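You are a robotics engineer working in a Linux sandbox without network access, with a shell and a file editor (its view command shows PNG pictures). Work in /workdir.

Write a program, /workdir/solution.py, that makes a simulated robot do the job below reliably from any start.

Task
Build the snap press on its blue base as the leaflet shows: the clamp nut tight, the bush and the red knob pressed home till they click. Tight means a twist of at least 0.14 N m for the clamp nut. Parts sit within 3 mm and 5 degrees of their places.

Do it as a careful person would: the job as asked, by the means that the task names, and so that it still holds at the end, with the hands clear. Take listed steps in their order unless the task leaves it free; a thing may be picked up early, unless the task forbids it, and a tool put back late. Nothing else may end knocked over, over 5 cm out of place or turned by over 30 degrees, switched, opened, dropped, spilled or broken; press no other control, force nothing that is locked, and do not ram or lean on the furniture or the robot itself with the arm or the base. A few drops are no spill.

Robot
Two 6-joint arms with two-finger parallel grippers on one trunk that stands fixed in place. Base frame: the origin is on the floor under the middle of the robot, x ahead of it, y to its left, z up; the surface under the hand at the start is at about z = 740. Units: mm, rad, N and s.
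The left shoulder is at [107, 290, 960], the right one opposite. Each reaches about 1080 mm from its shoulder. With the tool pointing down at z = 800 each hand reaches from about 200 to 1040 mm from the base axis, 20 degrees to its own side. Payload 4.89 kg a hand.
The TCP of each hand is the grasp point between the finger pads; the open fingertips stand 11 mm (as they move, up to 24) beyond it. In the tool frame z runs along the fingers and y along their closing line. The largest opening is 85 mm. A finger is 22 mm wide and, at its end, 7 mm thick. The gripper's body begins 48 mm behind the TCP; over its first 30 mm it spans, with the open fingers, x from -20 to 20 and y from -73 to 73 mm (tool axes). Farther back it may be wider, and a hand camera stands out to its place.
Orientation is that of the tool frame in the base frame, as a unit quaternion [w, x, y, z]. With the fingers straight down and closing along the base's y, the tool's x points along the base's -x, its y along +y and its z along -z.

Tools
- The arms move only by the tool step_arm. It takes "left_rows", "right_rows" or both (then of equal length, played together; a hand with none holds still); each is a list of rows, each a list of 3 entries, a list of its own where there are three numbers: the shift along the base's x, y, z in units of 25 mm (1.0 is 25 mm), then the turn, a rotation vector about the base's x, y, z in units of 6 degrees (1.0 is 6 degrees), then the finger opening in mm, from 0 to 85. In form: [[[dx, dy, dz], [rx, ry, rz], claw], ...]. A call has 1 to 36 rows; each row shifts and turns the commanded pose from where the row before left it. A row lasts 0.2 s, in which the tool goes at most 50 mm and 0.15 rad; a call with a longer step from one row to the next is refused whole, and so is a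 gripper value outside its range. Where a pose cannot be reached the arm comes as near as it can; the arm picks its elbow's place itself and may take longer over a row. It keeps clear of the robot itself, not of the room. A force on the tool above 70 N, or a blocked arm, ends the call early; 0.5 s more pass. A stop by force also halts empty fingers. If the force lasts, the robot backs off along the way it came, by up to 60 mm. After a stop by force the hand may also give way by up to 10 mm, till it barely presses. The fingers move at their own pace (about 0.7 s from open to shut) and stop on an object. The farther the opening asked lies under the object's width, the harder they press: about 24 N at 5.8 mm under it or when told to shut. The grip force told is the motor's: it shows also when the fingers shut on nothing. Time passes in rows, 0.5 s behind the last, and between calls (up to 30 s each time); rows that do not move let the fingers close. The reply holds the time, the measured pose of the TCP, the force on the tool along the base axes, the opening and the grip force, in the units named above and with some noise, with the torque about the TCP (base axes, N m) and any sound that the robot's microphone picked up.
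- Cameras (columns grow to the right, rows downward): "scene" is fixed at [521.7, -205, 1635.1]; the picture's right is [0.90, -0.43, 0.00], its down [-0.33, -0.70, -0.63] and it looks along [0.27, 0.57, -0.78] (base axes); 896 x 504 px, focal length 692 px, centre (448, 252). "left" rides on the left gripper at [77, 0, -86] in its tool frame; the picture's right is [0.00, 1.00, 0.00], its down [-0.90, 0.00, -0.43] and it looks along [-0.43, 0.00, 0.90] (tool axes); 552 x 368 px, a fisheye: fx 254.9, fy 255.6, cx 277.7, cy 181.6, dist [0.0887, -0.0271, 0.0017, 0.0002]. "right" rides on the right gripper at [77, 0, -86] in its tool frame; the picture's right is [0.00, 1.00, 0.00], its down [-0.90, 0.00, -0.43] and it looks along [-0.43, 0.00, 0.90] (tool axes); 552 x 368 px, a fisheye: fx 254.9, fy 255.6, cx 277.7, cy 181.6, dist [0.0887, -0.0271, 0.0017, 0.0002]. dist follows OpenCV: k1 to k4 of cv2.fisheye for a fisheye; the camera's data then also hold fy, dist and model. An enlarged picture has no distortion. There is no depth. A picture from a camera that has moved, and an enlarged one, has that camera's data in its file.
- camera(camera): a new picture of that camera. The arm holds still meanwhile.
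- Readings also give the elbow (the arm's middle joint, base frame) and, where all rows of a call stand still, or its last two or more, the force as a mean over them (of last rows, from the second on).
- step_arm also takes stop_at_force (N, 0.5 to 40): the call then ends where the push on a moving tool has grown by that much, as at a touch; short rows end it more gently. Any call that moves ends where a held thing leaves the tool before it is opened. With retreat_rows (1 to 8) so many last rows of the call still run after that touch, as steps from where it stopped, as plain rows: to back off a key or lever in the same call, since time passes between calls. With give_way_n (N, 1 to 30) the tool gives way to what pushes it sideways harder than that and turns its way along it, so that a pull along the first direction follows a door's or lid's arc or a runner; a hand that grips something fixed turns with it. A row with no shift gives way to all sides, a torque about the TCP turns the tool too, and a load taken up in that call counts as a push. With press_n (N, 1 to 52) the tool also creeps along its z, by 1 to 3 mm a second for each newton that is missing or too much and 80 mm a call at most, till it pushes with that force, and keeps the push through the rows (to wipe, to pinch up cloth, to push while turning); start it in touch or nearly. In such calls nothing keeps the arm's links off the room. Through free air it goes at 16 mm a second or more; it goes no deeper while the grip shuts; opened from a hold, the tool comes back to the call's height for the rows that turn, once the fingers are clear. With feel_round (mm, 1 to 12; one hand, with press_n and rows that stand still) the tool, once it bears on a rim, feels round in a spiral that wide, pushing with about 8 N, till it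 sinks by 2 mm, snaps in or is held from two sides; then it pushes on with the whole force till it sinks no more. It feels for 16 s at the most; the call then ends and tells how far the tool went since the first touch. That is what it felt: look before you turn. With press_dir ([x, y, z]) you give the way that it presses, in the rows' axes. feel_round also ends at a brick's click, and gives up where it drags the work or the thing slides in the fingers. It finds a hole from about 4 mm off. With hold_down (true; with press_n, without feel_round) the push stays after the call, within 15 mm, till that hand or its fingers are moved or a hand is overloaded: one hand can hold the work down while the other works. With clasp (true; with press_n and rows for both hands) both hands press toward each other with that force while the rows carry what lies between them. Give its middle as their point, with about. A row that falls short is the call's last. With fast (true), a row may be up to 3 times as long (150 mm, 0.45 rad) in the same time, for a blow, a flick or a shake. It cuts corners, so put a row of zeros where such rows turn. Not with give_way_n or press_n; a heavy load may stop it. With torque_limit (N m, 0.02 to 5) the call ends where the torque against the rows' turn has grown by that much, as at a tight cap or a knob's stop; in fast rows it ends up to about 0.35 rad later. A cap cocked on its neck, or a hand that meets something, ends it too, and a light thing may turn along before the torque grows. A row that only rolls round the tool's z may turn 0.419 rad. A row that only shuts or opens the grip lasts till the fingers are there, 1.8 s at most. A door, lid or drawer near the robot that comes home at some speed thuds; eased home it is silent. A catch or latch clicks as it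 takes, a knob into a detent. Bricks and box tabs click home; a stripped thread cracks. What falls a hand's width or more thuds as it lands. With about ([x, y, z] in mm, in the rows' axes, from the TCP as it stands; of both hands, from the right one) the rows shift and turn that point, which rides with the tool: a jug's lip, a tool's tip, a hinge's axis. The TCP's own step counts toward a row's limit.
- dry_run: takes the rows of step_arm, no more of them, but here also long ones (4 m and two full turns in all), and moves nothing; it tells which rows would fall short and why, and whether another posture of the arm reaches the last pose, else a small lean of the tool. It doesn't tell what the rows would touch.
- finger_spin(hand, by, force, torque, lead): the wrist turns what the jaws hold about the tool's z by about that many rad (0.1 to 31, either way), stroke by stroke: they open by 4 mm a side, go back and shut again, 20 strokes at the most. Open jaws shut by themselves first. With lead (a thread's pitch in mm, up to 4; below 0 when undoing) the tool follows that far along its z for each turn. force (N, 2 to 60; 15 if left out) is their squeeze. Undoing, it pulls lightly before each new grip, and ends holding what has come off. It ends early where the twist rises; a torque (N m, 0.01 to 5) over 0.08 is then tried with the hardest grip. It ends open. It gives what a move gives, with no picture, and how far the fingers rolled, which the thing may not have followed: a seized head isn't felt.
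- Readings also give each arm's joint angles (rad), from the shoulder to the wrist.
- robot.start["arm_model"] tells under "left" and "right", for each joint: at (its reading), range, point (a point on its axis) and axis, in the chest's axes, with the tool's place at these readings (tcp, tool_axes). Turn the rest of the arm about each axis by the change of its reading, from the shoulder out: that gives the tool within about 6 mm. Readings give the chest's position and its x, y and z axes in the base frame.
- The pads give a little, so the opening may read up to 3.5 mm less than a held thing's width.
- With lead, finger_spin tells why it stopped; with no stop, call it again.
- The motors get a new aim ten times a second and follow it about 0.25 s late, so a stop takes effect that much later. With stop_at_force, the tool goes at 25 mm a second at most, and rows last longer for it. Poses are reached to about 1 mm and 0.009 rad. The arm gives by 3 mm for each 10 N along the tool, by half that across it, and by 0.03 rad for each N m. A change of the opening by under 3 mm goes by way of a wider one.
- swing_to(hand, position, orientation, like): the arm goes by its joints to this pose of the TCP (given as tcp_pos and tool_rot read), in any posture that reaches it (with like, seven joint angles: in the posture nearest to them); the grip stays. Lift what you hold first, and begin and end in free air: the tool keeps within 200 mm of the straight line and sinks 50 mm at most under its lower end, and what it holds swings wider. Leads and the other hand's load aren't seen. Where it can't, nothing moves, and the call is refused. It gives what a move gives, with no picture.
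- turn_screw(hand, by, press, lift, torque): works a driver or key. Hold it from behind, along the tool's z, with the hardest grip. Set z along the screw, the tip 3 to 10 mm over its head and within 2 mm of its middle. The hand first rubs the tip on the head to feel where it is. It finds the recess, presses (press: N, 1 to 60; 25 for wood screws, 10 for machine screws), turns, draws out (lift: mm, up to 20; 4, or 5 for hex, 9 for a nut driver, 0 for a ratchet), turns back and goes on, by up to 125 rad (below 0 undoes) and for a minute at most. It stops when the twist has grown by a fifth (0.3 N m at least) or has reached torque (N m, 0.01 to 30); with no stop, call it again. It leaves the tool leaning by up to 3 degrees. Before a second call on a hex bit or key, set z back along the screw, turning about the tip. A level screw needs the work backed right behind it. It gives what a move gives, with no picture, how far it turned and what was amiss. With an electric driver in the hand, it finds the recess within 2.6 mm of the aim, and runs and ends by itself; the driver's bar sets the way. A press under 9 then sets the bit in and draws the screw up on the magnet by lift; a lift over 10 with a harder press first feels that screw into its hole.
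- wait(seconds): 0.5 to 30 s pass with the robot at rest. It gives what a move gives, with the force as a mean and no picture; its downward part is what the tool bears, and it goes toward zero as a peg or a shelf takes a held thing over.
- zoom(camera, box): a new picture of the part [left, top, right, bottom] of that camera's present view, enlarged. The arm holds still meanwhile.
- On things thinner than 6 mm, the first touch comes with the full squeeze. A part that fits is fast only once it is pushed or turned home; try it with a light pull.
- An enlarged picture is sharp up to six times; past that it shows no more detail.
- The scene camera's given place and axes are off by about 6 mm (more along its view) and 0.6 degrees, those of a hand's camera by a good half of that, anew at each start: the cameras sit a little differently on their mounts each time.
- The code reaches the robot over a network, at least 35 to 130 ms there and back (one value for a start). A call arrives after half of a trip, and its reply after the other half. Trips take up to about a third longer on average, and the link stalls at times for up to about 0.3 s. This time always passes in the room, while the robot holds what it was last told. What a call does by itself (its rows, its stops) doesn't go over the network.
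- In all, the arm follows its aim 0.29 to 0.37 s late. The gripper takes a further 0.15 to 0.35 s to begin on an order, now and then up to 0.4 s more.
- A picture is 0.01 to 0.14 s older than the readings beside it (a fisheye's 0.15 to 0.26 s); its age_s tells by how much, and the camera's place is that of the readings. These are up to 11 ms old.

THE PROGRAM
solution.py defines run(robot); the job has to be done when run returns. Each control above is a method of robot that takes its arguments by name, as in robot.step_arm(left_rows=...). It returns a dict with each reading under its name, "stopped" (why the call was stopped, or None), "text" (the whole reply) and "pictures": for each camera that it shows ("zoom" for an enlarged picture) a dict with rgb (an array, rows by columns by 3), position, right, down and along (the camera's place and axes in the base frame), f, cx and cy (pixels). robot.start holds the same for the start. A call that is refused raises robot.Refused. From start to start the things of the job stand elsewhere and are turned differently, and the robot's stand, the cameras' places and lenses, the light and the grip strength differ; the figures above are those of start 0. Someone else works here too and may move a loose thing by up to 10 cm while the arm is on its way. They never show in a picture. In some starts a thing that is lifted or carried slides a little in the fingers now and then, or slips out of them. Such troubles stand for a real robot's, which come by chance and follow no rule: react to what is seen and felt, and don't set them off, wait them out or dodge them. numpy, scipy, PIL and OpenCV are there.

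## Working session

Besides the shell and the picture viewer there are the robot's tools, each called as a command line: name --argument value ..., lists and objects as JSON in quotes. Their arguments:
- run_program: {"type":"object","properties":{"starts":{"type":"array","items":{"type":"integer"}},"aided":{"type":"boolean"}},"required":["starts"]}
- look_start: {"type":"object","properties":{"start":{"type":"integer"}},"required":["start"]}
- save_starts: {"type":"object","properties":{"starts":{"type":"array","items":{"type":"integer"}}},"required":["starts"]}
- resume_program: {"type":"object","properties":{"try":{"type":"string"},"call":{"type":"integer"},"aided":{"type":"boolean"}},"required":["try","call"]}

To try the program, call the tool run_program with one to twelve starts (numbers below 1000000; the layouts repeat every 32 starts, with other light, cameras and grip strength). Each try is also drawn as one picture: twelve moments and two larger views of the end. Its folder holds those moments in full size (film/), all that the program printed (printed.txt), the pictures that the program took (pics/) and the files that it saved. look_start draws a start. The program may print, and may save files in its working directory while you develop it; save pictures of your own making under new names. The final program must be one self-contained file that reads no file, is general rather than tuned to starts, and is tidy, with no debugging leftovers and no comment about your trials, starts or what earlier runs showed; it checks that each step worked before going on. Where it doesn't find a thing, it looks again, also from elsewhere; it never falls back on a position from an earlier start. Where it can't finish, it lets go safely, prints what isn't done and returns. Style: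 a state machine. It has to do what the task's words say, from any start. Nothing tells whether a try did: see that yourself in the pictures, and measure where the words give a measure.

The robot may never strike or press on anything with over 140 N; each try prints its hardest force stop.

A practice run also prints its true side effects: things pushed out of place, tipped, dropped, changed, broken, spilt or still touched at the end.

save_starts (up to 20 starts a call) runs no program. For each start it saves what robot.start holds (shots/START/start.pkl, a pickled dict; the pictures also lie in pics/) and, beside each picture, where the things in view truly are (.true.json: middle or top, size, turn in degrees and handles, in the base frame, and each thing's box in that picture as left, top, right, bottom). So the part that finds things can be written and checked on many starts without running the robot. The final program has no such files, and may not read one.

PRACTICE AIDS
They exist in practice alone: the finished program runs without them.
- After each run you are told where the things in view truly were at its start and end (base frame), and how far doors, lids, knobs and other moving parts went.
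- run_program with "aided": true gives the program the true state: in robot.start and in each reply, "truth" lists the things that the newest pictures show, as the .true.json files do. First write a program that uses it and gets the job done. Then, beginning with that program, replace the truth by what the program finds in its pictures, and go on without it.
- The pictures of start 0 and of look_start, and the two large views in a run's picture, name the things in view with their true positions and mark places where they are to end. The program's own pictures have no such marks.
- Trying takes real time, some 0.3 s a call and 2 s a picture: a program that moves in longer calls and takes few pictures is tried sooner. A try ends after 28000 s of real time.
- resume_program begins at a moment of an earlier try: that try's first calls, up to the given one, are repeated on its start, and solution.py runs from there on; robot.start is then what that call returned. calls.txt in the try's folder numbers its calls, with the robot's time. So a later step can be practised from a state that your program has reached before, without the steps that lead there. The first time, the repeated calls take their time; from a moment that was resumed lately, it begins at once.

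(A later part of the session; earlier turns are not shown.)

```bash
cd /workdir && sed -n 1,560p solution.py
```

```text
"""Builds the snap press with the left hand, as the leaflet shows.

The hand camera is calibrated on the blue base, parts are found by fitting their outlines to
enlarged pictures, grasps and paths are checked against a model of the room, and a state
machine takes the leaflet's steps in order and checks each one. Units: mm, rad, N.
"""
import math
from dataclasses import dataclass, field

import cv2
import numpy as np
from scipy.ndimage import binary_fill_holes, map_coordinates
from scipy.optimize import least_squares
from scipy.spatial import cKDTree
from scipy.spatial.transform import Rotation
from scipy.stats import theilslopes

# --------------------------------------------------------------------------- geometry

X, Y, Z = np.eye(3)
DEG = math.pi / 180
DOWN = np.diag([-1.0, 1.0, -1.0])


def rotation(vector):
    return Rotation.from_rotvec(vector).as_matrix()


def rotvec(matrix):
    return Rotation.from_matrix(matrix).as_rotvec()


def frame(place=(0, 0, 0), axes=np.eye(3)):
    """Homogeneous transforms; places and axes may be stacks."""
    place, axes = np.asarray(place, float), np.asarray(axes, float)
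    out = np.zeros(np.broadcast_shapes(place.shape[:-1], axes.shape[:-2]) + (4, 4))
    out[..., :3, :3], out[..., :3, 3], out[..., 3, 3] = axes, place, 1
    return out


def spin(angle):
    return frame(axes=rotation(np.multiply.outer(angle, Z)))


def moved(pose, shift):
    return frame(pose[..., :3, 3] + shift, pose[..., :3, :3])


def inverse(pose):
    return np.linalg.inv(pose)


def apply(pose, points):
    return points @ np.swapaxes(pose[..., :3, :3], -1, -2) + pose[..., None, :3, 3]


def point(pose, local):
    return pose[..., :3, :3] @ np.asarray(local, float) + pose[..., :3, 3]


def length(vectors):
    return np.linalg.norm(vectors, axis=-1)


def unit(vectors):
    return vectors / np.maximum(length(vectors), 1e-9)[..., None]


def wrap(angle):
    return (angle + math.pi) % math.tau - math.pi


def angle_between(a, b):
    return np.arccos(np.clip(np.sum(a * b, -1), -1, 1))


def heading(vector):
    return math.atan2(vector[1], vector[0])


def circle(count):
    return np.arange(count) * math.tau / count


def tool_axes(yaw, lean=(0, 0)):
    """A downward tool, turned by yaw, its tip then leant toward the given horizontal vector."""
    return rotation([lean[1], -lean[0], 0]) @ rotation(yaw * Z) @ DOWN


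def yaw_and_lean(axes):
    along = axes[:, 2]
    lean = unit(along[:2]) * angle_between(along, -Z)
    return heading(rotation([-lean[1], lean[0], 0]) @ -axes[:, 0]), lean


# --------------------------------------------------------------------------- the kit


def loop(half, corner, height, at=(0, 0)):
    """A level rounded rectangle; a circle where its corner radius equals its half sizes."""
    angles = (np.arange(4)[:, None] + np.linspace(0, 1, 10)) * math.pi / 2
    sides = np.array([[1, 1], [-1, 1], [-1, -1], [1, -1]])[:, None]
    plan = sides * (np.array(half) - corner) + corner * np.stack([np.cos(angles), np.sin(angles)], -1)
    return np.column_stack([plan.reshape(-1, 2) + at, np.full(angles.size, height)])


def ring(radius, height, at=(0, 0)):
    return loop((radius, radius), radius, height, at)


@dataclass
class Piece:
    """A convex piece: a rounded rectangle drawn up through (inset, height) pairs.

    Its top and bottom marks are the edges and prints on those faces.
    """
    half: tuple
    corner: float
    profile: list
    top: list = field(default_factory=list)
    bottom: list = field(default_factory=list)
    at: tuple = (0, 0)

    def __post_init__(self):
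        self.points = np.vstack([loop(np.array(self.half) - inset, max(self.corner - inset, 0), h, self.at)
                                 for inset, h in self.profile])
        low, high = self.profile[0][1], self.profile[-1][1]
        self.middle = np.array([*self.at, (low + high) / 2])
        self.core = np.array([self.half[0] - self.corner, self.half[1] - self.corner, (high - low) / 2])

    def distance(self, points):
        """Signed distance of points, in the part's frame, from the piece's upright hull."""
        x, y, z = np.moveaxis(np.abs(points - self.middle) - self.core, -1, 0)
        flat = np.hypot(np.maximum(x, 0), np.maximum(y, 0)) + np.minimum(np.maximum(x, y), 0) - self.corner
        return np.hypot(np.maximum(flat, 0), np.maximum(z, 0)) + np.minimum(np.maximum(flat, z), 0)


def turned(profile, **more):
    """A round piece from (radius, height) pairs."""
    radius = max(r for r, _ in profile)
    return Piece((radius, radius), radius, [(radius - r, h) for r, h in profile], **more)


@dataclass(eq=False)
class Shape:
    """A part in its own frame: the origin under its middle, z up as it is built in."""
    name: str
    colour: str
    pieces: list
    rests: tuple = (0,)       # tilts of its axis, in degrees, in which it lies still
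    tips: tuple = ()          # tilts in which it may be let go, to tip over into the next rest
    width: float = 0          # across the jaws
    band: tuple = (0, 0)      # heights between which the jaws take it
    is_round: bool = True
    reversible: bool = False  # the same either way up

    def __post_init__(self):
        self.points = np.vstack([piece.points for piece in self.pieces])
        self.height = self.points[:, 2].max()
        self.middle = np.array([0, 0, self.height / 2])
        self.reach = length(self.points - self.middle).max()

    def distance(self, points):
        return np.min([piece.distance(points) for piece in self.pieces], axis=0)

    def upside_down(self, pose):
        return pose @ frame(2 * self.middle, rotation(math.pi * Y))

    def hinges(self, tilt):
        """The axes about which it may be tilted that far. A long part rests on its sides, not on its ends."""
        if self.is_round or not tilt % 180:
            return [Y]
        return [X, -X] + [Y, -Y] * (tilt in self.tips)

    def resting(self, xy, floor, yaw, tilt, hinge):
        """Its pose when it lies on a floor with its middle over xy."""
        axes = rotation(yaw * Z) @ rotation(tilt * DEG * hinge)
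        middle = axes @ self.middle
        return frame([xy[0] - middle[0], xy[1] - middle[1], floor - (self.points @ axes[2]).min()], axes)


PLATE_TOP, COLUMN_TOP, STUD_TOP, PIN_TOP = 16.0, 85.5, 101.5, 23.2
COLUMN_AT, PIN_AT = (-45.0, 0.0), (40.0, 0.0)
SQUARE_AT, BORE_AT = (-42.5, 0.0), (42.5, 0.0)
FLANGE_FOOT, COLLAR_FOOT, COLLAR_TOP = 20.8, 77.5, 87.5
RAM_AT = (-25.0, 0.0, 4.0)

SCREWS = [ring(4.1, PLATE_TOP + 0.2, (x, y)) for x in (-68.1, 68.1) for y in (-30.05, 30.05)]
BASE = Shape("base", "blue", is_round=False, pieces=[
    Piece((80, 41.7), 4.5, [(4, 0), (1.2, 1.2), (0, 4), (0, 12), (1.2, 14.8), (4, PLATE_TOP)], top=SCREWS),
    turned([(4, PLATE_TOP), (4, PIN_TOP - 1), (3, PIN_TOP)], at=PIN_AT, top=[ring(3, PIN_TOP, PIN_AT)]),
    Piece((9, 9), 0, [(0, PLATE_TOP), (0, COLUMN_TOP - 1.6), (1.6, COLUMN_TOP)], at=COLUMN_AT,
          top=[loop((9, 9), 0, COLUMN_TOP - 1.6, COLUMN_AT)]),
    turned([(3.9, COLUMN_TOP), (3.9, STUD_TOP - 1), (2.9, STUD_TOP)], at=COLUMN_AT,
           top=[ring(2.9, STUD_TOP, COLUMN_AT)])])
FITTINGS = Shape("base's fittings", "steel", pieces=BASE.pieces[1:] + [
    turned([(4.1, PLATE_TOP), (4.1, PLATE_TOP + 0.2)], at=screw.mean(0)[:2]) for screw in SCREWS])
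DIE = Shape("lower die", "steel", rests=(0, 90, 180), width=20, band=(2, 14.4), pieces=[
    turned([(10, 0), (10, 14.4), (8.5, 16)], top=[ring(10, 14.4), ring(6.1, 16)],
           bottom=[ring(9.8, 0), ring(6.1, 0)])])
SPACER = Shape("column spacer", "black", rests=(0, 90), width=35, band=(22, 45), reversible=True, pieces=[
    turned([(16.5, 0), (17.5, 1), (17.5, 45), (16.5, 46)], top=[ring(17.5, 45), ring(13.2, 44.9)],
           bottom=[ring(17.5, 1), ring(13.2, 1.1)])])
HEAD_EDGES = [((61.3, 19), 19, (0, 0)), ((9.3, 9.3), 0, SQUARE_AT), ((9.1, 9.1), 9.1, BORE_AT)]
HEAD = Shape("press head", "blue", rests=(0, 90, 180), tips=(44, 58), width=38, band=(4, 26), is_round=False, pieces=[
    Piece((61.3, 19), 19, [(0, 0), (0, 26)],
          top=[loop(half, corner, 26, at) for half, corner, at in HEAD_EDGES + [((20, 9.1), 0, (0, 0))]],
          bottom=[loop(half, corner, 0, at) for half, corner, at in HEAD_EDGES])])
NUT = Shape("clamp nut", "steel", rests=(0, 90, 180), width=34, band=(5.5, 15.5), pieces=[
    turned([(10, 0), (10, 5.5)], bottom=[ring(10, 0), ring(4.6, 0)]),
    turned([(16.5, 5.5), (16.5, 15.3), (15.8, 16)], top=[ring(15.8, 16), ring(4.6, 16)],
           bottom=[ring(16.2, 5.5)])])
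BUSH = Shape("guide bush", "gold", rests=(0, 74, 180), tips=(86,), width=28, band=(FLANGE_FOOT, 28.5), pieces=[
    turned([(7.5, 0), (8.8, 1.4), (8.8, FLANGE_FOOT)], bottom=[ring(7.5, 0), ring(6.3, 0.4)]),
    turned([(14, FLANGE_FOOT), (14, 28.4), (13.4, 29)], top=[ring(13.7, 28.7), ring(6.8, 29)],
           bottom=[ring(14, FLANGE_FOOT)])])
SPRING = Shape("return spring", "gold", rests=(0, 90), width=22, band=(12, 30), reversible=True, pieces=[
    turned([(9.4, 0), (10.4, 1), (10.4, 29), (9.4, 30)], top=[ring(8.5, 29.2), ring(10.4, 29.2)],
           bottom=[ring(8.5, 0.8), ring(10.4, 0.8)])])
RAM = Shape("press ram", "steel", rests=(85.5,), width=24, band=(COLLAR_FOOT, COLLAR_TOP), pieces=[
    turned([(4.9, 0), (5.9, 1), (5.9, COLLAR_FOOT)]),
    turned([(12, COLLAR_FOOT), (12, COLLAR_TOP - 0.7), (11.3, COLLAR_TOP)],
           top=[ring(11.8, COLLAR_TOP - 0.4)], bottom=[ring(12, COLLAR_FOOT)]),
    turned([(3.9, COLLAR_TOP), (3.9, 101), (3, 102)], top=[ring(3, 102)])])
DOME = [(22 * math.cos(a) ** 0.9, 19.5 + 9.5 * math.sin(a)) for a in np.linspace(0, 1.5, 10)]
KNOB = Shape("palm knob", "red", rests=(0, 47, 90, 180), width=44, band=(12, 20), pieces=[
    turned([(11, 0), (11, 11.5)], bottom=[ring(11, 0), ring(4.5, 0)]),
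    turned([(21, 11.5), (22, 12.5), *DOME])])
BLOCK = Shape("ram block", "wood", is_round=False, pieces=[
    Piece((50, 30), 1, [(0, 0), (0, 3.6)]),
    Piece((50, 22), 0, [(0, 3.6), (0, 33.8)], top=[loop((50, 22), 0, 33.8), ring(9.6, 33.8, (25, 0))])])


# --------------------------------------------------------------------------- pictures

SIGHT_STEPS = np.array([0.8, 2, 4, 7, 11, 16, 22, 29, 37, 46, 56, 67, 79, 92, 106, 121, 137])
CHROMA_GAIN = 2.0
EDGE_FLOOR = 0.12  # per mm: the slope of tone that counts as half an edge


class View:
    """One picture with its camera, a pinhole or a fisheye."""

    def __init__(self, picture):
        self.rgb = picture["rgb"]
        self.pose = frame(picture["position"], np.column_stack([picture[k] for k in ("right", "down", "along")]))
        self.carrier = self.pose  # the frame on which the camera is mounted
        self.focal = np.array([picture["f"], picture.get("fy", picture["f"])], float)
        self.centre = np.array([picture["cx"], picture["cy"]], float)
        self.dist = picture.get("dist")
        self.size = np.array(self.rgb.shape[1::-1])
        self.blocked = np.zeros(self.rgb.shape[:2], bool)
        logs = np.log(cv2.GaussianBlur(self.rgb.astype(np.float32), (0, 0), 0.7) + 14)
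        self.tone = np.dstack([logs[..., 1], logs[..., 0] - logs[..., 1], logs[..., 2] - logs[..., 1]])
        self.slopes, self.firm_slopes = {}, {}
        self.things = {}  # shape: pose of what may stand in the way

    @property
    def eye(self):
        return self.pose[:3, 3]

    def bend(self, angle):
        return angle * np.polyval([*self.dist[::-1], 1], angle ** 2)

    def project(self, points):
        local = (points - self.eye) @ self.pose[:3, :3]
        if self.dist is None:
            return self.centre + self.focal * local[..., :2] / np.maximum(local[..., 2:], 1)
        angle = np.arctan2(length(local[..., :2]), local[..., 2])
        return self.centre + self.focal * unit(local[..., :2]) * self.bend(angle)[..., None]

    def rays(self, pixels):
        flat = (np.asarray(pixels, float) - self.centre) / self.focal
        if self.dist is not None:
            angles = np.linspace(0, 1.5, 200)
            flat = unit(flat) * np.tan(np.interp(length(flat), self.bend(angles), angles))[..., None]
        return unit(np.concatenate([flat, np.ones_like(flat[..., :1])], -1)) @ self.pose[:3, :3].T

    def ground(self, pixels, height):
        rays = self.rays(pixels)
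        return self.eye + rays * ((height - self.eye[2]) / np.minimum(rays[..., 2], -1e-3))[..., None]

    def scale(self, place):
        """Pixels for each mm at a place."""
        if self.dist is None:
            return self.focal[0] / max((place - self.eye) @ self.pose[:3, 2], 1)
        return self.focal[0] / length(place - self.eye)

    def shows(self, pixels):
        inside = np.all((pixels > 2) & (pixels < self.size - 3), -1)
        return inside & ~self.pick(self.blocked, pixels)

    @property
    def grid(self):
        return np.stack(np.meshgrid(*map(np.arange, self.size)), -1)

    def block(self, centres, radii):
        """Marks what lies behind the given balls, or outside the lens's circle, as not shown."""
        rays = self.rays(self.grid[1::3, 1::3]).astype(np.float32)
        sight = centres - self.eye
        hidden = rays @ unit(sight).T > np.cos(np.arcsin(np.minimum(radii / length(sight), 1)))
        hidden = hidden.any(-1) | (rays @ self.pose[:3, 2] < math.cos(60 * DEG))
        self.blocked = cv2.resize(hidden.astype(np.uint8), tuple(self.size), interpolation=cv2.INTER_NEAREST) > 0

    def pick(self, image, pixels):
        at = np.clip(np.rint(pixels), 0, self.size - 1).astype(int)
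        return image[at[..., 1], at[..., 0]]

    def edges(self, blur):
        """The tone's slopes as doubled-angle vectors, so that an edge's sign does not matter."""
        blur = round(max(blur, 0.6), 1)
        if blur not in self.slopes:
            smooth = cv2.GaussianBlur(self.tone * np.float32([1, CHROMA_GAIN, CHROMA_GAIN]), (0, 0), blur)
            dy, dx = np.gradient(smooth, axis=(0, 1))
            self.slopes[blur] = ((dx + 1j * dy) ** 2).sum(-1).astype(np.complex64)
        return self.slopes[blur]

    def firm_edges(self, scale):
        """Blurred edges, all of about the same weight, for a coarse search."""
        scale = round(5 * scale) / 5 or scale
        if scale not in self.firm_slopes:
            self.firm_slopes[scale] = firmness(self.edges(0.5 * scale), 1.5 * scale).astype(np.complex64)
        return self.firm_slopes[scale]

    def silhouette(self, shape, pose, grow=0.0):
        mask = np.zeros(self.blocked.shape, np.uint8)
        rim = int(2 * grow * self.scale(pose[:3, 3]))
        for piece in shape.pieces:
            hull = cv2.convexHull(np.clip(self.project(apply(pose, piece.points)), -4e3, 4e3).round().astype(np.int32))
            cv2.fillConvexPoly(mask, hull, 1)
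            if rim:
                cv2.polylines(mask, [hull], True, 1, rim)
        return mask > 0


def resample(points, spacing):
    """Even steps along a closed line, with the line's direction at each."""
    closed = np.vstack([points, points[:1]])
    run = np.concatenate([[0], np.cumsum(length(np.diff(closed, axis=0)))])
    count = int(np.clip(run[-1] / spacing, 28, 110))
    steps = (np.arange(count) + 0.5) * run[-1] / count
    along = [np.column_stack([np.interp((steps + lead) % run[-1], run, column) for column in closed.T])
             for lead in (0, -0.4, 0.4)]
    return along[0], unit(along[2] - along[1])


@dataclass
class Outline:
    """Points on the edges of a part that a view should show, and their normals in the picture."""
    points: np.ndarray
    pixels: np.ndarray
    normals: np.ndarray
    marked: np.ndarray
    seen: float

    @property
    def doubled(self):
        return (self.normals[:, 0] - 1j * self.normals[:, 1]) ** 2


def outline(shape, pose, view, spacing=1.2):
    eye = point(inverse(pose), view.eye)
    found = []
    for piece in shape.pieces:
        lines = [(mark, True) for mark in piece.top if eye[2] > mark[0, 2] + 0.12 * length(eye)]
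        lines += [(mark, True) for mark in piece.bottom if eye[2] < mark[0, 2] - 0.12 * length(eye)]
        pixels = view.project(apply(pose, piece.points)).astype(np.float32)
        lines.append((piece.points[cv2.convexHull(pixels, returnPoints=False).ravel()], False))
        for line, marked in lines:
            points, along = resample(line, spacing)
            sight = points[:, None] + unit(eye - points)[:, None] * SIGHT_STEPS[:, None]
            free = np.ones(len(points), bool)
            for other in shape.pieces:
                if other is not piece:
                    free &= other.distance(sight).min(1) > 0
            found.append((points[free], along[free], np.full(free.sum(), marked)))
    points, along, marked = (np.concatenate(column) for column in zip(*found))
    pixels = view.project(apply(pose, points))
    normals = unit(view.project(apply(pose, points + 0.1 * along)) - pixels)[:, ::-1] * [1, -1]
    shown = view.shows(pixels)
    sight = apply(pose, points[:, None] + unit(eye - points)[:, None] * SIGHT_STEPS[:, None])
    for other, place in view.things.items():
        if other is not shape and length(sight - point(place, other.middle)).min() < other.reach:
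            shown &= other.distance(apply(inverse(place), sight)).min(1) > -0.5
    return Outline(points[shown], pixels[shown], normals[shown], marked[shown], shown.mean())


def firmness(slopes, scale):
    """Slopes squashed to unit length at most, so that faint and strong edges count alike."""
    return slopes / (np.abs(slopes) + (EDGE_FLOOR / scale) ** 2)


def match(view, line, scale, window):
    """For each outline point: how far along its normal the picture's edge lies, and how clear it is."""
    slopes = view.edges(0.14 * scale)
    offsets = np.linspace(-1, 1, 21) * max(window * scale, 2.0)
    at = line.pixels[:, None] + line.normals[:, None] * offsets[:, None]
    sampled = map_coordinates(slopes, [at[..., 1], at[..., 0]], order=1, mode="nearest")
    strength = np.sqrt(np.maximum((sampled * line.doubled[:, None]).real, 0))
    inner = strength[:, 1:-1]
    peaks = inner * ((inner >= strength[:, :-2]) & (inner > strength[:, 2:]))
    best = np.argmax(np.sqrt(peaks) * np.exp(-(offsets[1:-1] / offsets[-1]) ** 2), 1)
    rows = np.arange(len(best))
    before, here, after = (strength[rows, best + k] for k in range(3))
    fine = np.clip(0.5 * (before - after) / np.minimum(before - 2 * here + after, -1e-9), -0.5, 0.5)
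    clear = (firmness(sampled[rows, best + 1], scale) * line.doubled).real * (peaks[rows, best] > 0)
    return offsets[best + 1] + fine * (offsets[1] - offsets[0]), np.maximum(clear, 0)


def nudged(pose, pivot, twist):
    """The pose shifted by twist[:3] and turned by twist[3:] about a point."""
    return frame(pivot + twist[:3], rotation(twist[3:])) @ moved(pose, -pivot)


def freedoms(shifts=(), turns=()):
    """Twists that a fit may use, each as long as the error to be expected along it."""
    return np.array([[*s, 0, 0, 0] for s in shifts] + [[0, 0, 0, *t] for t in turns], float)


def refine(shape, pose, views, twists, pivot=None, windows=(1.6, 1.3, 1.0, 0.8, 0.6, 0.5)):
    """Draws a pose onto the edges in the views, along the given twists."""
    pivot = shape.middle if pivot is None else pivot
    total = np.zeros(len(twists))
    for window in windows:
        centre = point(pose, pivot)
        rows, misses, weights = [], [], []
        for view in views:
            line, scale = outline(shape, pose, view), view.scale(centre)
            offset, clear = match(view, line, scale, window)
            points = apply(pose, line.points)
            flows = [view.project(points + 0.01 * (t[:3] + np.cross(t[3:], points - centre))) - line.pixels
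                     for t in twists]
            rows.append(np.column_stack([np.sum(flow * line.normals, 1) for flow in flows]) * 100 / scale)
            misses.append(offset / scale)
            weights.append(clear)
        rows, misses, weights = np.vstack(rows), np.concatenate(misses), np.concatenate(weights)
        step = np.zeros(len(twists))
        for _ in range(4):
            robust = weights / (1 + ((misses - rows @ step) / (0.35 * window)) ** 2)
            step = np.linalg.solve(rows.T * robust @ rows + np.eye(len(twists)), rows.T @ (robust * misses) - total)
        total += step
        pose = nudged(pose, centre, step @ twists)
    return pose


def slide(shape, pose, view, spread, ways=(X, Y)):
    """The best fit of the outline when only shifted along the given ways, by up to spread; with its score."""
    line, scale = outline(shape, pose, view, spacing=2.5), view.scale(point(pose, shape.middle))
    if len(line.points) < 12:
        return -1.0, pose
    steps = np.arange(-spread, spread + 0.1, max(0.7, spread / 18))
    shifts = np.stack(np.meshgrid(*[steps] * len(ways)), -1).reshape(-1, len(ways))
    shifts = shifts[length(shifts) <= spread + 0.4]
    flows = np.array([view.project(apply(pose, line.points) + way) - line.pixels for way in ways])
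    pixels = np.float32(line.pixels) + np.tensordot(np.float32(shifts), np.float32(flows), 1)
    scores = (view.pick(view.firm_edges(scale), pixels) @ np.complex64(line.doubled)).real / len(line.points)
    return scores.max(), moved(pose, shifts[scores.argmax()] @ np.array(ways))


def best(fits, count=1):
    """The highest rated of some (rating, ...) tuples."""
    return sorted(fits, key=lambda fit: -fit[0])[:count]


def support(shape, pose, view):
    """The share of the outline that lies on clear edges."""
    line, scale = outline(shape, pose, view), view.scale(point(pose, shape.middle))
    if len(line.points) < 20:
        return 0.0
    offset, clear = match(view, line, scale, 0.9)
    weights = np.where(line.marked, 1.0, 0.4 if shape.colour == "steel" else 1.0)
    return float(np.average(clear * np.exp(-(offset / (0.55 * scale + 0.3)) ** 2), weights=weights))


# --------------------------------------------------------------------------- the arm's body and the room

AXIS_AT, SHOULDER_HEIGHT = np.array([60.0, 420.0]), 960.0
UPPER_ARM, FOREARM, SIDE_STEP, WRIST_LINK, TOOL_LENGTH = 425.0, 392.0, 134.0, 100.0, 242.0
ROLL_LIMIT = 2.9
CAMERA_AT = np.array([77.0, 0.0, -86.0])
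WIDE = 85.0
ARM_RADII = np.array([42, 44, 56, 56, 50, 62, 52, 52, 75.0])
ARM_MARGIN, HAND_MARGIN = 11.0, 4.0  # from walls
LOOSE_MARGIN, FIXED_MARGIN = 2.5, 0.5
CLUTTER_RADIUS, CLUTTER_HEIGHT = 7.0, 40.0


def fingertip(opening):
    """How far the fingertips stand beyond the TCP."""
    return 24 - 57.15 + math.sqrt(57.15 ** 2 - (opening / 2 - 5.5) ** 2)


def hand_balls(opening):
    """The gripper as balls (x, y, z, radius) in the tool frame: those of the fingers, and the rest."""
    side, tip, share = opening / 2, fingertip(opening), (opening - 20) / 65
    inner, outer = np.array([side + 8, tip - 44]), np.array([side + 27, tip - 50])
    knuckle, root = np.array([59 + 4 * share, -72 - 20 * share]), np.array([13, -77])
    finger = [(x, side + 3.5, tip - back, 3.5) for x in (-7.5, 0, 7.5) for back in (3.5, 10, 16, 22, 28, 34)]
    finger += [(x, side + y, tip - 1, 1) for x in (-9.5, 9.5) for y in (1, 6)]
    finger += [(x, side + 9, tip - back, 4.5) for x in (-3, 3) for back in (11, 19, 27, 35)]
    links = [(x, *at, 8) for x in (-12, 0, 12) for at in np.linspace(inner, root, 4)]
    links += [(x, *at, 9) for x in (-6, 6) for at in np.linspace(inner, outer, 3)[1:]]
    links += [(x, *at, 9) for x in (-6, 6) for at in np.linspace(outer, knuckle, 4)[1:]]
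    links += [(0, 14, -69, 21), (0, 28, -84, 21), (0, 48, -88, 15), (-42, 8, -98, 21)]
    body = [(0, 0, -112, 41), (82, 0, -100, 24), (55, 0, -118, 17), (-42, 0, -118, 22)]
    mirror = np.array([1, -1, 1, 1])
    return np.vstack([finger, finger * mirror]), np.vstack([links, links * mirror, body])


def arm_posture(tools, spare=0):
    """For tool poses: the centres of the arm's balls, the last joint's angle, and what is in reach."""
    along = tools[..., :3, 2]
    wrist = tools[..., :3, 3] - TOOL_LENGTH * along
    plan = wrist[..., :2] - AXIS_AT
    turn = np.arctan2(plan[..., 1], plan[..., 0]) + np.arcsin(np.minimum(SIDE_STEP / length(plan), 1))
    ahead = np.stack([np.cos(turn), np.sin(turn), 0 * turn], -1)
    across = np.cross(Z, ahead)
    link = unit(np.cross(along, across))
    bend = wrist - WRIST_LINK * link
    end = bend + SIDE_STEP * across
    shoulder = np.array([*AXIS_AT, SHOULDER_HEIGHT])
    span = length(end - shoulder)
    lift = np.arccos(np.clip((span ** 2 + UPPER_ARM ** 2 - FOREARM ** 2) / (2 * span * UPPER_ARM), -1, 1))
    line = unit(end - shoulder)
    elbow = shoulder + UPPER_ARM * (np.cos(lift)[..., None] * line + np.sin(lift)[..., None] * np.cross(line, across))
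    roll = np.arctan2(np.sum(np.cross(link, tools[..., :3, 0]) * along, -1), -np.sum(link * tools[..., :3, 0], -1))
    fold = np.sum(along * across, -1)  # toward 1, the hand is folded back onto the forearm
    reachable = ((span < UPPER_ARM + FOREARM - 12 - spare) & (span > 200) & (np.sum((end - shoulder) * ahead, -1) > 110)
                 & (np.abs(roll) < ROLL_LIMIT - spare / 30) & (fold > -0.9) & (fold < 0.78 - spare / 150))
    balls = [wrist + 95 * along, wrist + 50 * along, wrist, bend, (bend + end) / 2, end,
             (2 * end + elbow) / 3, (end + 2 * elbow) / 3, elbow]
    return np.stack(balls, -2), roll, reachable


class Room:
    """What is known of the table, its bounds and the things on it."""

    def __init__(self):
        self.table = 740.0
        self.front = self.right = -math.inf
        self.walls = []     # convex bodies, each a list of faces: (point, outward normal)
        self.things = {}    # shape: pose
        self.fixed = {BASE}
        self.clutter = np.zeros((0, 2))

    def wall_distance(self, points):
        distances = [np.max([(points - at) @ normal for at, normal in faces], 0) for faces in self.walls]
        return np.min(distances + [np.full(points.shape[:-1], 1e3)], 0)

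    def on_table(self, points, margin):
        return ((self.wall_distance(points) > margin) & (points[..., 0] > self.front + margin)
                & (points[..., 1] > self.right))

    def gaps(self, centres, radii, things):
        """For each set of balls, its least gap to the given things, less their margins."""
        gaps = np.full(centres.shape[:-1], 60.0)
        radii = np.broadcast_to(radii, gaps.shape)
        for shape, pose in things.items():
            near = length(centres - point(pose, shape.middle)) - radii < shape.reach + 30
            found = shape.distance(apply(inverse(pose), centres[near])) - radii[near]
```

```bash
cd /workdir && sed -n 561,1030p solution.py
```

```text
            gaps[near] = np.minimum(gaps[near], found - (FIXED_MARGIN if shape in self.fixed else LOOSE_MARGIN))
        return gaps.min(-1)

    def clutter_gaps(self, centres, radii):
        gaps = np.full(centres.shape[:-1], 60.0)
        radii = np.broadcast_to(radii, gaps.shape)
        over = centres[..., 2] - self.table - CLUTTER_HEIGHT
        low = over - radii < 20
        if len(self.clutter) and low.any():
            aside = cKDTree(self.clutter).query(centres[low][:, :2])[0] - CLUTTER_RADIUS
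            gaps[low] = np.hypot(np.maximum(aside, 0), np.maximum(over[low], 0)) - radii[low]
        return gaps.min(-1)

    def without(self, shape):
        return {other: pose for other, pose in self.things.items() if other is not shape}

    def allows(self, tools, balls, spare=0):
        """Which tool poses are in reach with the arm and the hand clear of the table and the walls."""
        arm, _, allowed = arm_posture(tools, spare)
        for centres, radii, floor, margin in ((arm, ARM_RADII, 15, ARM_MARGIN + spare),
                                              (apply(tools, balls[:, :3]), balls[:, 3], 1.2, HAND_MARGIN + spare / 2)):
            allowed &= (self.wall_distance(centres) - radii).min(-1) > margin
            allowed &= (centres[..., 2] - radii).min(-1) > self.table + floor
        return allowed

    def tool_gaps(self, tools, balls, things):
        """The gaps of the hand and the arm to things and to clutter."""
        centres = np.concatenate([apply(tools, balls[:, :3]), arm_posture(tools)[0]], -2)
        radii = np.concatenate([balls[:, 3], ARM_RADII + 8])
        return self.gaps(centres, radii, things), self.clutter_gaps(centres, radii)

    def floors(self):
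        """Heights on which a loose part may lie, each with the thing that makes it, if any."""
        floors = [(self.table, None), (self.table + PLATE_TOP, BASE)]
        floors += [(self.things[shape][2, 3] + shape.height, shape) for shape in (HEAD, BLOCK) if shape in self.things]
        return [(height, shape) for height, shape in floors if shape is None or shape in self.things]

    def free_spots(self, shape, near):
        """Places on the table where a part can be set down and gripped again, the best first."""
        steps = np.arange(-240, 241, 20.0)
        spots = self.things[BASE][:3, 3] + np.stack(np.meshgrid(steps, steps, [15.0]), -1).reshape(-1, 3)
        upright = frame(spots, tool_axes(0))
        spots = spots[self.on_table(spots, 90) & self.allows(moved(upright, 25 * Y), hand_balls(WIDE)[1])]
        radius = np.array([shape.reach + 20])
        room = np.minimum(self.gaps(spots[:, None], radius, self.without(shape)),
                          self.clutter_gaps(spots[:, None], radius))
        worth = np.minimum(room, 28) - 0.04 * length(spots - near)
        return [spots[k, :2] for k in np.argsort(-worth) if room[k] > -8]


# --------------------------------------------------------------------------- moving

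ROW_SHIFT, ROW_TURN = 28.0, 0.12
TOUCH = 3.0
PLAY, LEAST_PLAY = 14.0, 7.0  # how much wider than a part the fingers open


class Setback(Exception):
    """A move or a check did not go as planned."""


def glide(poses, roll_turns=0):
    """Even rows through tool poses; lean and yaw are blended apart, so that the yaw can go the long way."""
    marks = np.array([[*pose[:3, 3], yaw, *lean] for pose in poses for yaw, lean in [yaw_and_lean(pose[:3, :3])]])
    marks[:, 3] = np.unwrap(marks[:, 3])
    marks[len(marks) // 2:, 3] += math.tau * roll_turns
    rows = []
    for start, end in zip(marks, marks[1:]):
        change = end - start
        count = math.ceil(max(length(change[:3]) / ROW_SHIFT, (abs(change[3]) + length(change[4:])) / ROW_TURN, 1e-3))
        rows += [frame(mark[:3], tool_axes(mark[3], mark[4:])) for mark in np.linspace(start, end, count + 1)[1:]]
    return np.array(rows)


class Arm:
    """The left arm. Rows are relative to the commanded pose, so that pose is tracked here."""

    def __init__(self, robot, room):
        self.robot, self.room = robot, room
        self.reply = robot.start
        self.command = self.pose
        self.opening = WIDE
        self.held = None
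        self.width = 0       # that of the held part, across the jaws
        self.in_hand = None  # the held part's pose in the tool frame
        self.clicks = 0      # snap fits heard to take, less those heard to let go

    @property
    def pose(self):
        w, *vector = self.reply["left_tool_rot"]
        return frame(self.reply["left_tcp_pos"], Rotation.from_quat([*vector, w]).as_matrix())

    @property
    def gap(self):
        return self.reply["left_finger_gap"]

    @property
    def part(self):
        return self.pose @ self.in_hand

    @property
    def gripping(self):
        return self.width - 4 < self.gap < self.width + 2

    def still_pinches(self):
        """Gives the fingers time to shut, and tells whether they hold something that is not part of the room."""
        self.note(self.robot.wait(seconds=0.7))
        between = apply(self.pose, np.outer(fingertip(self.gap) - np.arange(0, 36, 3), Z))
        return self.opening == 0 and self.gap > 4 and self.room.gaps(between, 0, self.room.things) > 0

    def note(self, reply):
        self.reply = reply
        heard = " ".join(line for line in reply["text"].split("\n") if line.startswith("heard"))
        self.clicks = max(self.clicks + heard.count("snap") + heard.count("click") - heard.count("pop"), 0)

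    def play(self, poses, still=0, **options):
        """Runs one row for each pose; tells whether a touch ended them."""
        poses = [*poses, *[poses[-1]] * still]
        for first in range(0, len(poses), 36):
            start, batch = self.command, poses[first:first + 36]
            rows = [[list((b[:3, 3] - a[:3, 3]) / 25), list(rotvec(b[:3, :3] @ a[:3, :3].T) / (6 * DEG)), self.opening]
                    for a, b in zip([start, *batch], batch)]
            self.note(self.robot.step_arm(left_rows=rows, **options))
            stopped = self.reply["stopped"] or "the arm falls short" * ("out of reach" in self.reply["text"])
            touched = "stop_at_force" in options and "as was asked" in stopped
            if touched:
                way = unit(batch[-1][:3, 3] - start[:3, 3])
                self.command = moved(start, way * ((self.pose[:3, 3] - start[:3, 3]) @ way))
            elif stopped or "press_n" in options:
                self.command = self.pose
            else:
                self.command = batch[-1]
            if self.held and not self.gripping:
                raise Setback(f"the {self.held.name} left the fingers")
            if touched:
                return True
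            if stopped and "press_n" not in options:
                raise Setback(stopped)
        return False

    def go(self, pose, still=0):
        self.play(glide([self.command, pose]), still)

    def rise(self, by):
        """Goes straight up, as far of the way as the arm reaches."""
        tries = moved(self.command, np.linspace(by, 0, 6)[:, None] * Z)
        self.go(tries[np.argmax(arm_posture(tries)[2])])

    def settle(self, pose, at=(0, 0, 0), counted=(1, 1, 1)):
        """Goes to a pose and takes out the error that the joints' friction leaves at a point of the tool."""
        self.go(pose, still=1)
        for _ in range(4):
            error = (point(pose, at) - point(self.pose, at)) * counted
            if length(error) < 0.45:
                break
            self.go(moved(self.command, 0.6 * error))

    def probe(self, shift, force=TOUCH, pace=5.0):
        """Moves along a straight line till something pushes back; tells whether it did."""
        shares = np.linspace(0, 1, math.ceil(length(shift) / pace) + 1)[1:]
        return self.play(moved(self.command, shares[:, None] * shift), stop_at_force=force)

    def lower_to(self, height, force=TOUCH, pace=5.0):
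        return self.probe(min(height - self.pose[2, 3], -0.1) * Z, force, pace)

    def feel_down(self, force, width):
        self.play([self.command], still=1, press_n=force, feel_round=width, press_dir=[0, 0, -1])

    def set_fingers(self, opening):
        self.opening = opening
        self.play([self.command])

    def let_go(self, opening):
        self.held = None
        self.set_fingers(opening)

    def load(self):
        """Points that fill the held part, in the tool frame."""
        low, high = self.held.points.min(0), self.held.points.max(0)
        grid = np.stack(np.meshgrid(*[np.linspace(a, b, int((b - a) / 8) + 2) for a, b in zip(low, high)]), -1)
        grid = grid.reshape(-1, 3)
        return apply(self.in_hand, grid[self.held.distance(grid) < 3])

    def lift_clear(self):
        """Lifts the held part till it is out of whatever it stands in or on; if it is caught, leaves it there."""
        shape, start, heights = self.held, self.pose[2, 3], np.arange(0, 110, 2.0)
        swept = apply(moved(self.pose, np.outer(heights, Z)), self.load())
        inside = self.room.gaps(swept, 0, self.room.without(shape)) < 1
        if self.probe(max(heights[inside].max(initial=0) + 10, 30) * Z, force=14):
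            self.lower_to(start, force=20)
            self.let_go(self.width + LEAST_PLAY)
            raise Setback(f"the {shape.name} is caught on something")

    def route(self, goal):
        """The lowest arched way to a pose that keeps clear of the room, or None."""
        room, start = self.room, self.command
        hand = np.vstack(hand_balls(self.width if self.held else self.opening))
        balls = np.vstack([hand, np.pad(self.load(), ((0, 0), (0, 1)))]) if self.held else hand
        things = room.without(self.held)
        ends = np.minimum(*room.tool_gaps(np.array([start, goal]), balls, things))
        low, high = sorted((start[2, 3], goal[2, 3]))
        heights = [high + lift for lift in (0, 25, 55, 90, 140, 200)]
        arches = [(start[2, 3], goal[2, 3], 0), ((low + high) / 2, high, 0), *[(h, h, 0) for h in heights]]
        arches += [(h, h, back) for back in (50, 120) for h in heights[1::2]]
        for first, second, back in arches:
            tops = [moved(end, max(h - end[2, 3], 0) * Z - back * unit(X + Y))
                    for end, h in ((start, first), (goal, second))]
            for turns in (0, 1, -1):
                rows = glide([start, *tops, goal], turns)
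                if np.abs(np.diff(arm_posture(np.array([start, *rows]))[1])).max() > 1:
                    continue
                tried = np.concatenate([rows, frame((rows[1:, :3, 3] + rows[:-1, :3, 3]) / 2, rows[1:, :3, :3])])
                away = np.array([length(tried[:, :3, 3] - end[:3, 3]) for end in (start, goal)])
                needed = np.minimum((ends[:, None] - 1 + 0.15 * away).min(0), 14)
                allowed = room.allows(tried, hand) | (away[0] < 30)
                if allowed.all() and (np.minimum(*room.tool_gaps(tried, balls, things)) >= needed).all():
                    return rows
        return None

    def travel(self, goal, still=0):
        rows = self.route(goal)
        if rows is None:
            raise Setback("there is no clear way for the arm")
        self.play(rows, still)


# --------------------------------------------------------------------------- looking

CLEAR_SIGHT = unit(np.array([-0.3, 0, 0.95]))  # tool frame: a line of sight that passes over the fingers
COLOURS = ("blue", "wood", "red", "gold", "black", "steel")
LOOSE = (HEAD, BLOCK, KNOB, BUSH, SPRING, SPACER, NUT, DIE, RAM)
CARRIERS = (BASE, HEAD, BLOCK)  # what a loose part may lie on
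FAINT, RECOGNISED, NAMED, CLEAR, CERTAIN = 0.3, 0.42, 0.48, 0.54, 0.6  # ratings of a fitted outline
LEAFLET_LEAN, LEAFLET_DEPTH = 0.7, 170.0


def colour_masks(view, table):
    """Masks of the kit's colours, judged against the table's own tone."""
    light, red, blue = np.moveaxis(view.tone - table, -1, 0)
    hue, strength = np.arctan2(blue, red) / DEG, np.hypot(red, blue)
    masks = {"blue": (hue > 72) & (strength > 0.25),
             "wood": (hue > -50) & (hue < -12) & (strength > 0.3),
             "red": (hue > -12) & (hue < 30) & (strength > 0.6),
             "gold": (hue > -125) & (hue < -50) & (strength > 0.28),
             "black": (light < -0.75) & (strength < 0.35),
             "steel": (hue > -12) & (hue < 72) & (strength > 0.15) & (strength < 0.6) & (light > -0.75)}
    masks["glare"] = view.rgb.min(-1) > 215
    return {name: mask & ~view.blocked for name, mask in masks.items()}


def tinted(shape, masks):
    """The pixels that could belong to a part: those of its colour and, on metal, highlights."""
    return masks[shape.colour] | (masks["glare"] & (shape.colour in ("gold", "steel")))


def morph(mask, operation, size):
    kernel = cv2.getStructuringElement(cv2.MORPH_ELLIPSE, (size, size))
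    return cv2.morphologyEx(mask.astype(np.uint8), operation, kernel) > 0


@dataclass
class Blob:
    """A patch of one colour, laid out on a level plane."""
    colour: str
    pixels: np.ndarray
    places: np.ndarray
    area: float

    @property
    def middle(self):
        return self.places.mean(0)

    @property
    def yaw(self):
        return heading(np.linalg.eigh(np.cov(self.places[:, :2].T))[1][:, 1])

    def could_be(self, shape):
        """Whether its size suits a part; steel mirrors the table, and so shows less of itself."""
        return (0.05 if self.colour == "steel" else 0.4) < self.area / (shape.reach * min(shape.reach, 25)) < 6


def find_blobs(view, colour, mask, height):
    """The patches of a mask, the largest first."""
    count, labels = cv2.connectedComponents(morph(morph(mask, cv2.MORPH_CLOSE, 5), cv2.MORPH_OPEN, 3).astype(np.uint8))
    blobs = []
    for label in range(1, count):
        pixels = np.argwhere(labels == label)[:, ::-1]
        places = view.ground(pixels, height)
        blobs.append(Blob(colour, pixels, places, len(pixels) / view.scale(places.mean(0)) ** 2))
    return sorted([blob for blob in blobs if blob.area > 45], key=lambda blob: -blob.area)


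def loose_twists(shape, pose):
    """How a part that lies on something may be off from where it is believed."""
    tilt = angle_between(pose[:3, 2], Z) / DEG
    settled = min(abs(tilt - rest) for rest in shape.rests) < 3
    height, sway = (0.3, 0.003) if settled else (1.0, 0.05)
    if shape is RAM and tilt < 10:
        height, sway = 0.3, 0.02
    turns = [sway * X, sway * Y] + ([] if shape.is_round and abs(pose[2, 2]) > 0.99 else [0.1 * Z])
    return freedoms([4 * X, 4 * Y, height * Z], turns)


def yaws_for(shape, blob, tilt, step):
    """The headings worth trying for a part at a tilt; a long part lies along its blob."""
    if shape.is_round and (tilt % 180 == 0 or shape.reach < 45 or tilt < 35):
        return circle(max(round(24 * math.sin(tilt * DEG)), 1))
    return blob.yaw + np.add.outer([0, math.pi], np.arange(-24, 25, step) * DEG).ravel()


class Eye:
    """The hand camera, and what it can learn of the room."""

    def __init__(self, robot, arm, room):
        self.robot, self.arm, self.room = robot, arm, room
        self.lens = View(robot.start["pictures"]["left"])
        self.to_carrier = arm.pose[:3, :3].T @ self.lens.pose[:3, :3]
        self.mount = inverse(frame(arm.pose[:3, 3], self.lens.pose[:3, :3])) @ self.lens.pose
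        self.table_tone = None
        self.overviews = []
        self.ratings = {}

    def develop(self, picture):
        view, tool = View(picture), self.arm.pose
        view.carrier = frame(tool[:3, 3], view.pose[:3, :3])
        view.pose, view.things = view.carrier @ self.mount, self.room.things
        if not self.arm.held:
            balls = np.vstack(hand_balls(np.clip(self.arm.gap, 0, WIDE)))[:-4]
            view.block(apply(tool, balls[:, :3]), balls[:, 3] + 3)
        return view

    def wide(self):
        view = self.develop(self.robot.camera(camera="left")["pictures"]["left"])
        tones = view.tone[~view.blocked & (view.rays(view.grid)[..., 2] < -0.75)]
        if self.table_tone is not None:
            tones = tones[length((tones - self.table_tone)[:, 1:]) < 0.1]
        if len(tones) > 3000:
            self.table_tone = np.median(tones, 0)
        return view

    def close(self, centre, radius):
        """An enlarged picture of a ball of the room."""
        self.lens.pose = self.arm.pose @ frame(axes=self.to_carrier) @ self.mount
        half = float(np.clip(1.1 * radius * self.lens.scale(centre), 31, min(self.lens.size) / 2))
        u, v = np.clip(self.lens.project(centre), half, self.lens.size - half)
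        reply = self.robot.zoom(camera="left", box=[u - half, v - half, u + half, v + half])
        return self.develop(reply["pictures"]["zoom"])

    def viewpoint(self, target, distance, axes):
        return frame(target - axes @ (CAMERA_AT + distance * CLEAR_SIGHT), axes)

    def look_at(self, target, distance, yaw=None, face=None):
        """Brings the camera over a place, or aslant to an upright face there; tells whether it could."""
        yaw = yaw_and_lean(self.arm.command[:3, :3])[0] if yaw is None else yaw
        leans = [(0, 0)] + [lean * DEG * np.array([math.cos(a), math.sin(a)]) for lean in (18, 32) for a in circle(8)]
        choices = [(turn, lean, far) for turn in wrap(circle(12)) for lean in leans for far in (0, 60)]
        tools = np.array([self.viewpoint(target, distance + far, tool_axes(yaw + turn, lean))
                          for turn, lean, far in choices])
        costs = np.array([0.5 * abs(turn) + 1.5 * length(np.array(lean)) + far / 100 for turn, lean, far in choices])
        sights = tools[:, :3, :3] @ CLEAR_SIGHT
        awry = angle_between(sights, -Z) - 20 * DEG if face is None else 1.2 - 2 * np.abs(sights @ face)
        costs += 3 * np.maximum(awry, 0)
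        return self.visit(tools[np.argsort(costs)])

    def visit(self, tools):
        """Goes to the first of these tool poses that has room round it and a way to it."""
        balls = np.vstack(hand_balls(self.arm.opening))
        roomy = self.room.allows(tools, balls) & (np.minimum(*self.room.tool_gaps(tools, balls, self.room.things)) > 14)
        for tool in tools[roomy][:5]:
            rows = self.arm.route(tool)
            if rows is not None:
                self.arm.play(rows, still=2)
                return True
        return False

    def map_bounds(self):
        """Finds the table's front edge, the wall beside it and the leaning leaflet in the overviews."""
        room, step = self.room, 4.0
        xs, ys = np.arange(100, 1200, step), np.arange(-100, 900, step)
        cells = np.stack(np.meshgrid(xs, ys, [room.table], indexing="ij"), -1)[:, :, 0]
        seen, bare = np.zeros((2, len(xs), len(ys)), bool)
        for view in self.overviews:
            pixels = view.project(cells)
            shown = view.shows(pixels)
            seen |= shown
            bare |= shown & (length((view.pick(view.tone, pixels) - self.table_tone)[..., 1:]) < 0.11)
        plain = morph(bare, cv2.MORPH_OPEN, 3)
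        _, labels = cv2.connectedComponents(plain.astype(np.uint8))
        bare = labels == np.argmax(np.bincount(labels[labels > 0]))

        def ends(bare, seen, along, across):
            """Where each row of table cells is seen to end."""
            last = bare.shape[1] - 1 - np.argmax(bare[:, ::-1], 1)
            beyond = seen[np.arange(len(bare)), np.minimum(last + 3, bare.shape[1] - 1)]
            good = beyond & (bare.sum(1) > 30)
            return across[good], along[last[good]]

        _, sides = ends(bare, seen, ys, xs)
        if len(sides) < 20:
            raise Setback("the table's edge is not to be seen")
        wall = np.median(sides) + 5
        middle = (ys > wall - 450) & (ys < wall - 130)
        _, fronts = ends(bare.T[middle, ::-1], seen.T[middle, ::-1], xs[::-1], ys[middle])
        at, backs = ends(bare.T[middle], seen.T[middle], xs, ys[middle])
        if len(backs) < 15:
            raise Setback("the leaflet is not to be seen")
        slope = np.clip(theilslopes(backs, at)[0], -0.2, 0.2)
        foot = np.median(backs - slope * at)
        behind = xs[:, None] - foot - slope * ys
        past_it = ys[((plain & (behind > 16) & (behind < 60)).sum(0) > 4) & (ys < wall - 400)]
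        corner = past_it.max() - 6 if len(past_it) else ys[0]
        room.front, room.right = (np.median(fronts) if len(fronts) > 10 else xs[0]), wall - 620
        leaflet = [(np.array([foot, 0, room.table]), unit(np.array([-1, slope, LEAFLET_LEAN]))), (corner * Y, -Y)]
        room.walls = [[(wall * Y, -Y)], leaflet, [((foot + LEAFLET_DEPTH) * X, -X)]]

    def restings(self, shape, blob, wide):
        """Groups of poses in which a part could rest on a floor so as to make a blob."""
        attitudes = [(tilt, hinge) for tilt in shape.rests for hinge in shape.hinges(tilt)]
        for floor, carrier in self.room.floors():
            for tilt, hinge in attitudes if carrier is not shape else ():
                height = point(shape.resting((0, 0), floor, 0, tilt, hinge), shape.middle)[2]
                place = wide.ground(blob.pixels.mean(0), height)
                below = np.array([*place[:2], floor - 2])
                if not carrier or carrier.distance(point(inverse(self.room.things[carrier]), below)) < 3:
                    yield [shape.resting(place, floor, yaw, tilt, hinge) for yaw in yaws_for(shape, blob, tilt, 4)]

    def leanings(self, shape, blob, wide):
        """Groups of poses in which a part could lean on something, or hang on it, so as to make a blob."""
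        room = self.room
        tilts = np.arange(0, 91 if shape.reversible else 181, 15) if shape.is_round else np.arange(-36, 37, 12)
        rolls = [0] if shape.is_round else np.arange(-26, 27, 13)
        axes = np.array([rotation(yaw * Z) @ rotation(tilt * DEG * Y) @ rotation(roll * DEG * X)
                         for tilt in tilts for roll in rolls for yaw in yaws_for(shape, blob, tilt, 6)])
        for height in room.table + np.arange(10, 165, 10):
            poses = frame(wide.ground(blob.pixels.mean(0), height) - axes @ shape.middle, axes)
            body = apply(poses, shape.points[::3])
            over = body[..., 2].min(1) - room.table
            gaps = room.gaps(body, 0, room.without(shape))
            yield poses[(over > -6) & (gaps > -9) & ((over < 6) | (gaps < 10))]

    def recognise(self, shape, groups, blob, wide, view, twists=None):
        """The best of some groups of poses, once fitted to a blob's enlarged picture, with its rating."""
        tries = [fit for group in groups
                 for fit in best([slide(shape, pose, view, 8 + shape.reach / 5) for pose in group], 2)]
        windows = np.geomspace(max(shape.reach / 22, 1.6), 0.5, 7)
        poses = [refine(shape, pose, [view], loose_twists(shape, pose) if twists is None else twists, windows=windows)
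                 for _, pose in best(tries, 6)]
        return best([(0.0, None)] + [(self.rating(shape, pose, blob, wide, view), pose) for pose in poses])[0]

    def rating(self, shape, pose, blob, wide, view):
        covered = wide.pick(wide.silhouette(shape, pose, grow=2.5), blob.pixels).mean()
        inside = view.silhouette(shape, pose) & ~view.blocked
        coloured = tinted(shape, colour_masks(view, self.table_tone))
        filled = coloured[inside].mean() if inside.any() else 0
        rating = support(shape, pose, view) * math.sqrt(covered) * min(outline(shape, pose, view).seen / 0.6, 1)
        if shape is HEAD:
            rating *= 0.5 + 0.5 * self.label_agrees(pose, view)
        if shape is DIE and abs(pose[2, 2]) > 0.9:  # its top is plain, its foot has a bore
            upright = pose[2, 2] > 0
            face = np.vstack([ring(radius, DIE.height * upright) for radius in (1.5, 3, 4.5)])
            plain = view.pick(view.tone[..., 0], view.project(apply(pose, face))).std() < 0.11
            rating *= 1 if plain == upright else 0.5
        return rating * min(filled / (0.15 if shape.colour == "steel" else 0.6), 1)

    def label_agrees(self, pose, view):
        """How well the head's visible face bears its pose out: the top has a label, the bottom is plain blue."""
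        over = point(inverse(pose), view.eye) - HEAD.middle
        if abs(over[2]) < HEAD.height / 2 + 0.15 * length(over):
            return 1.0
        label = apply(pose, loop((14, 5), 0, HEAD.height * (over[2] > 0)))
```

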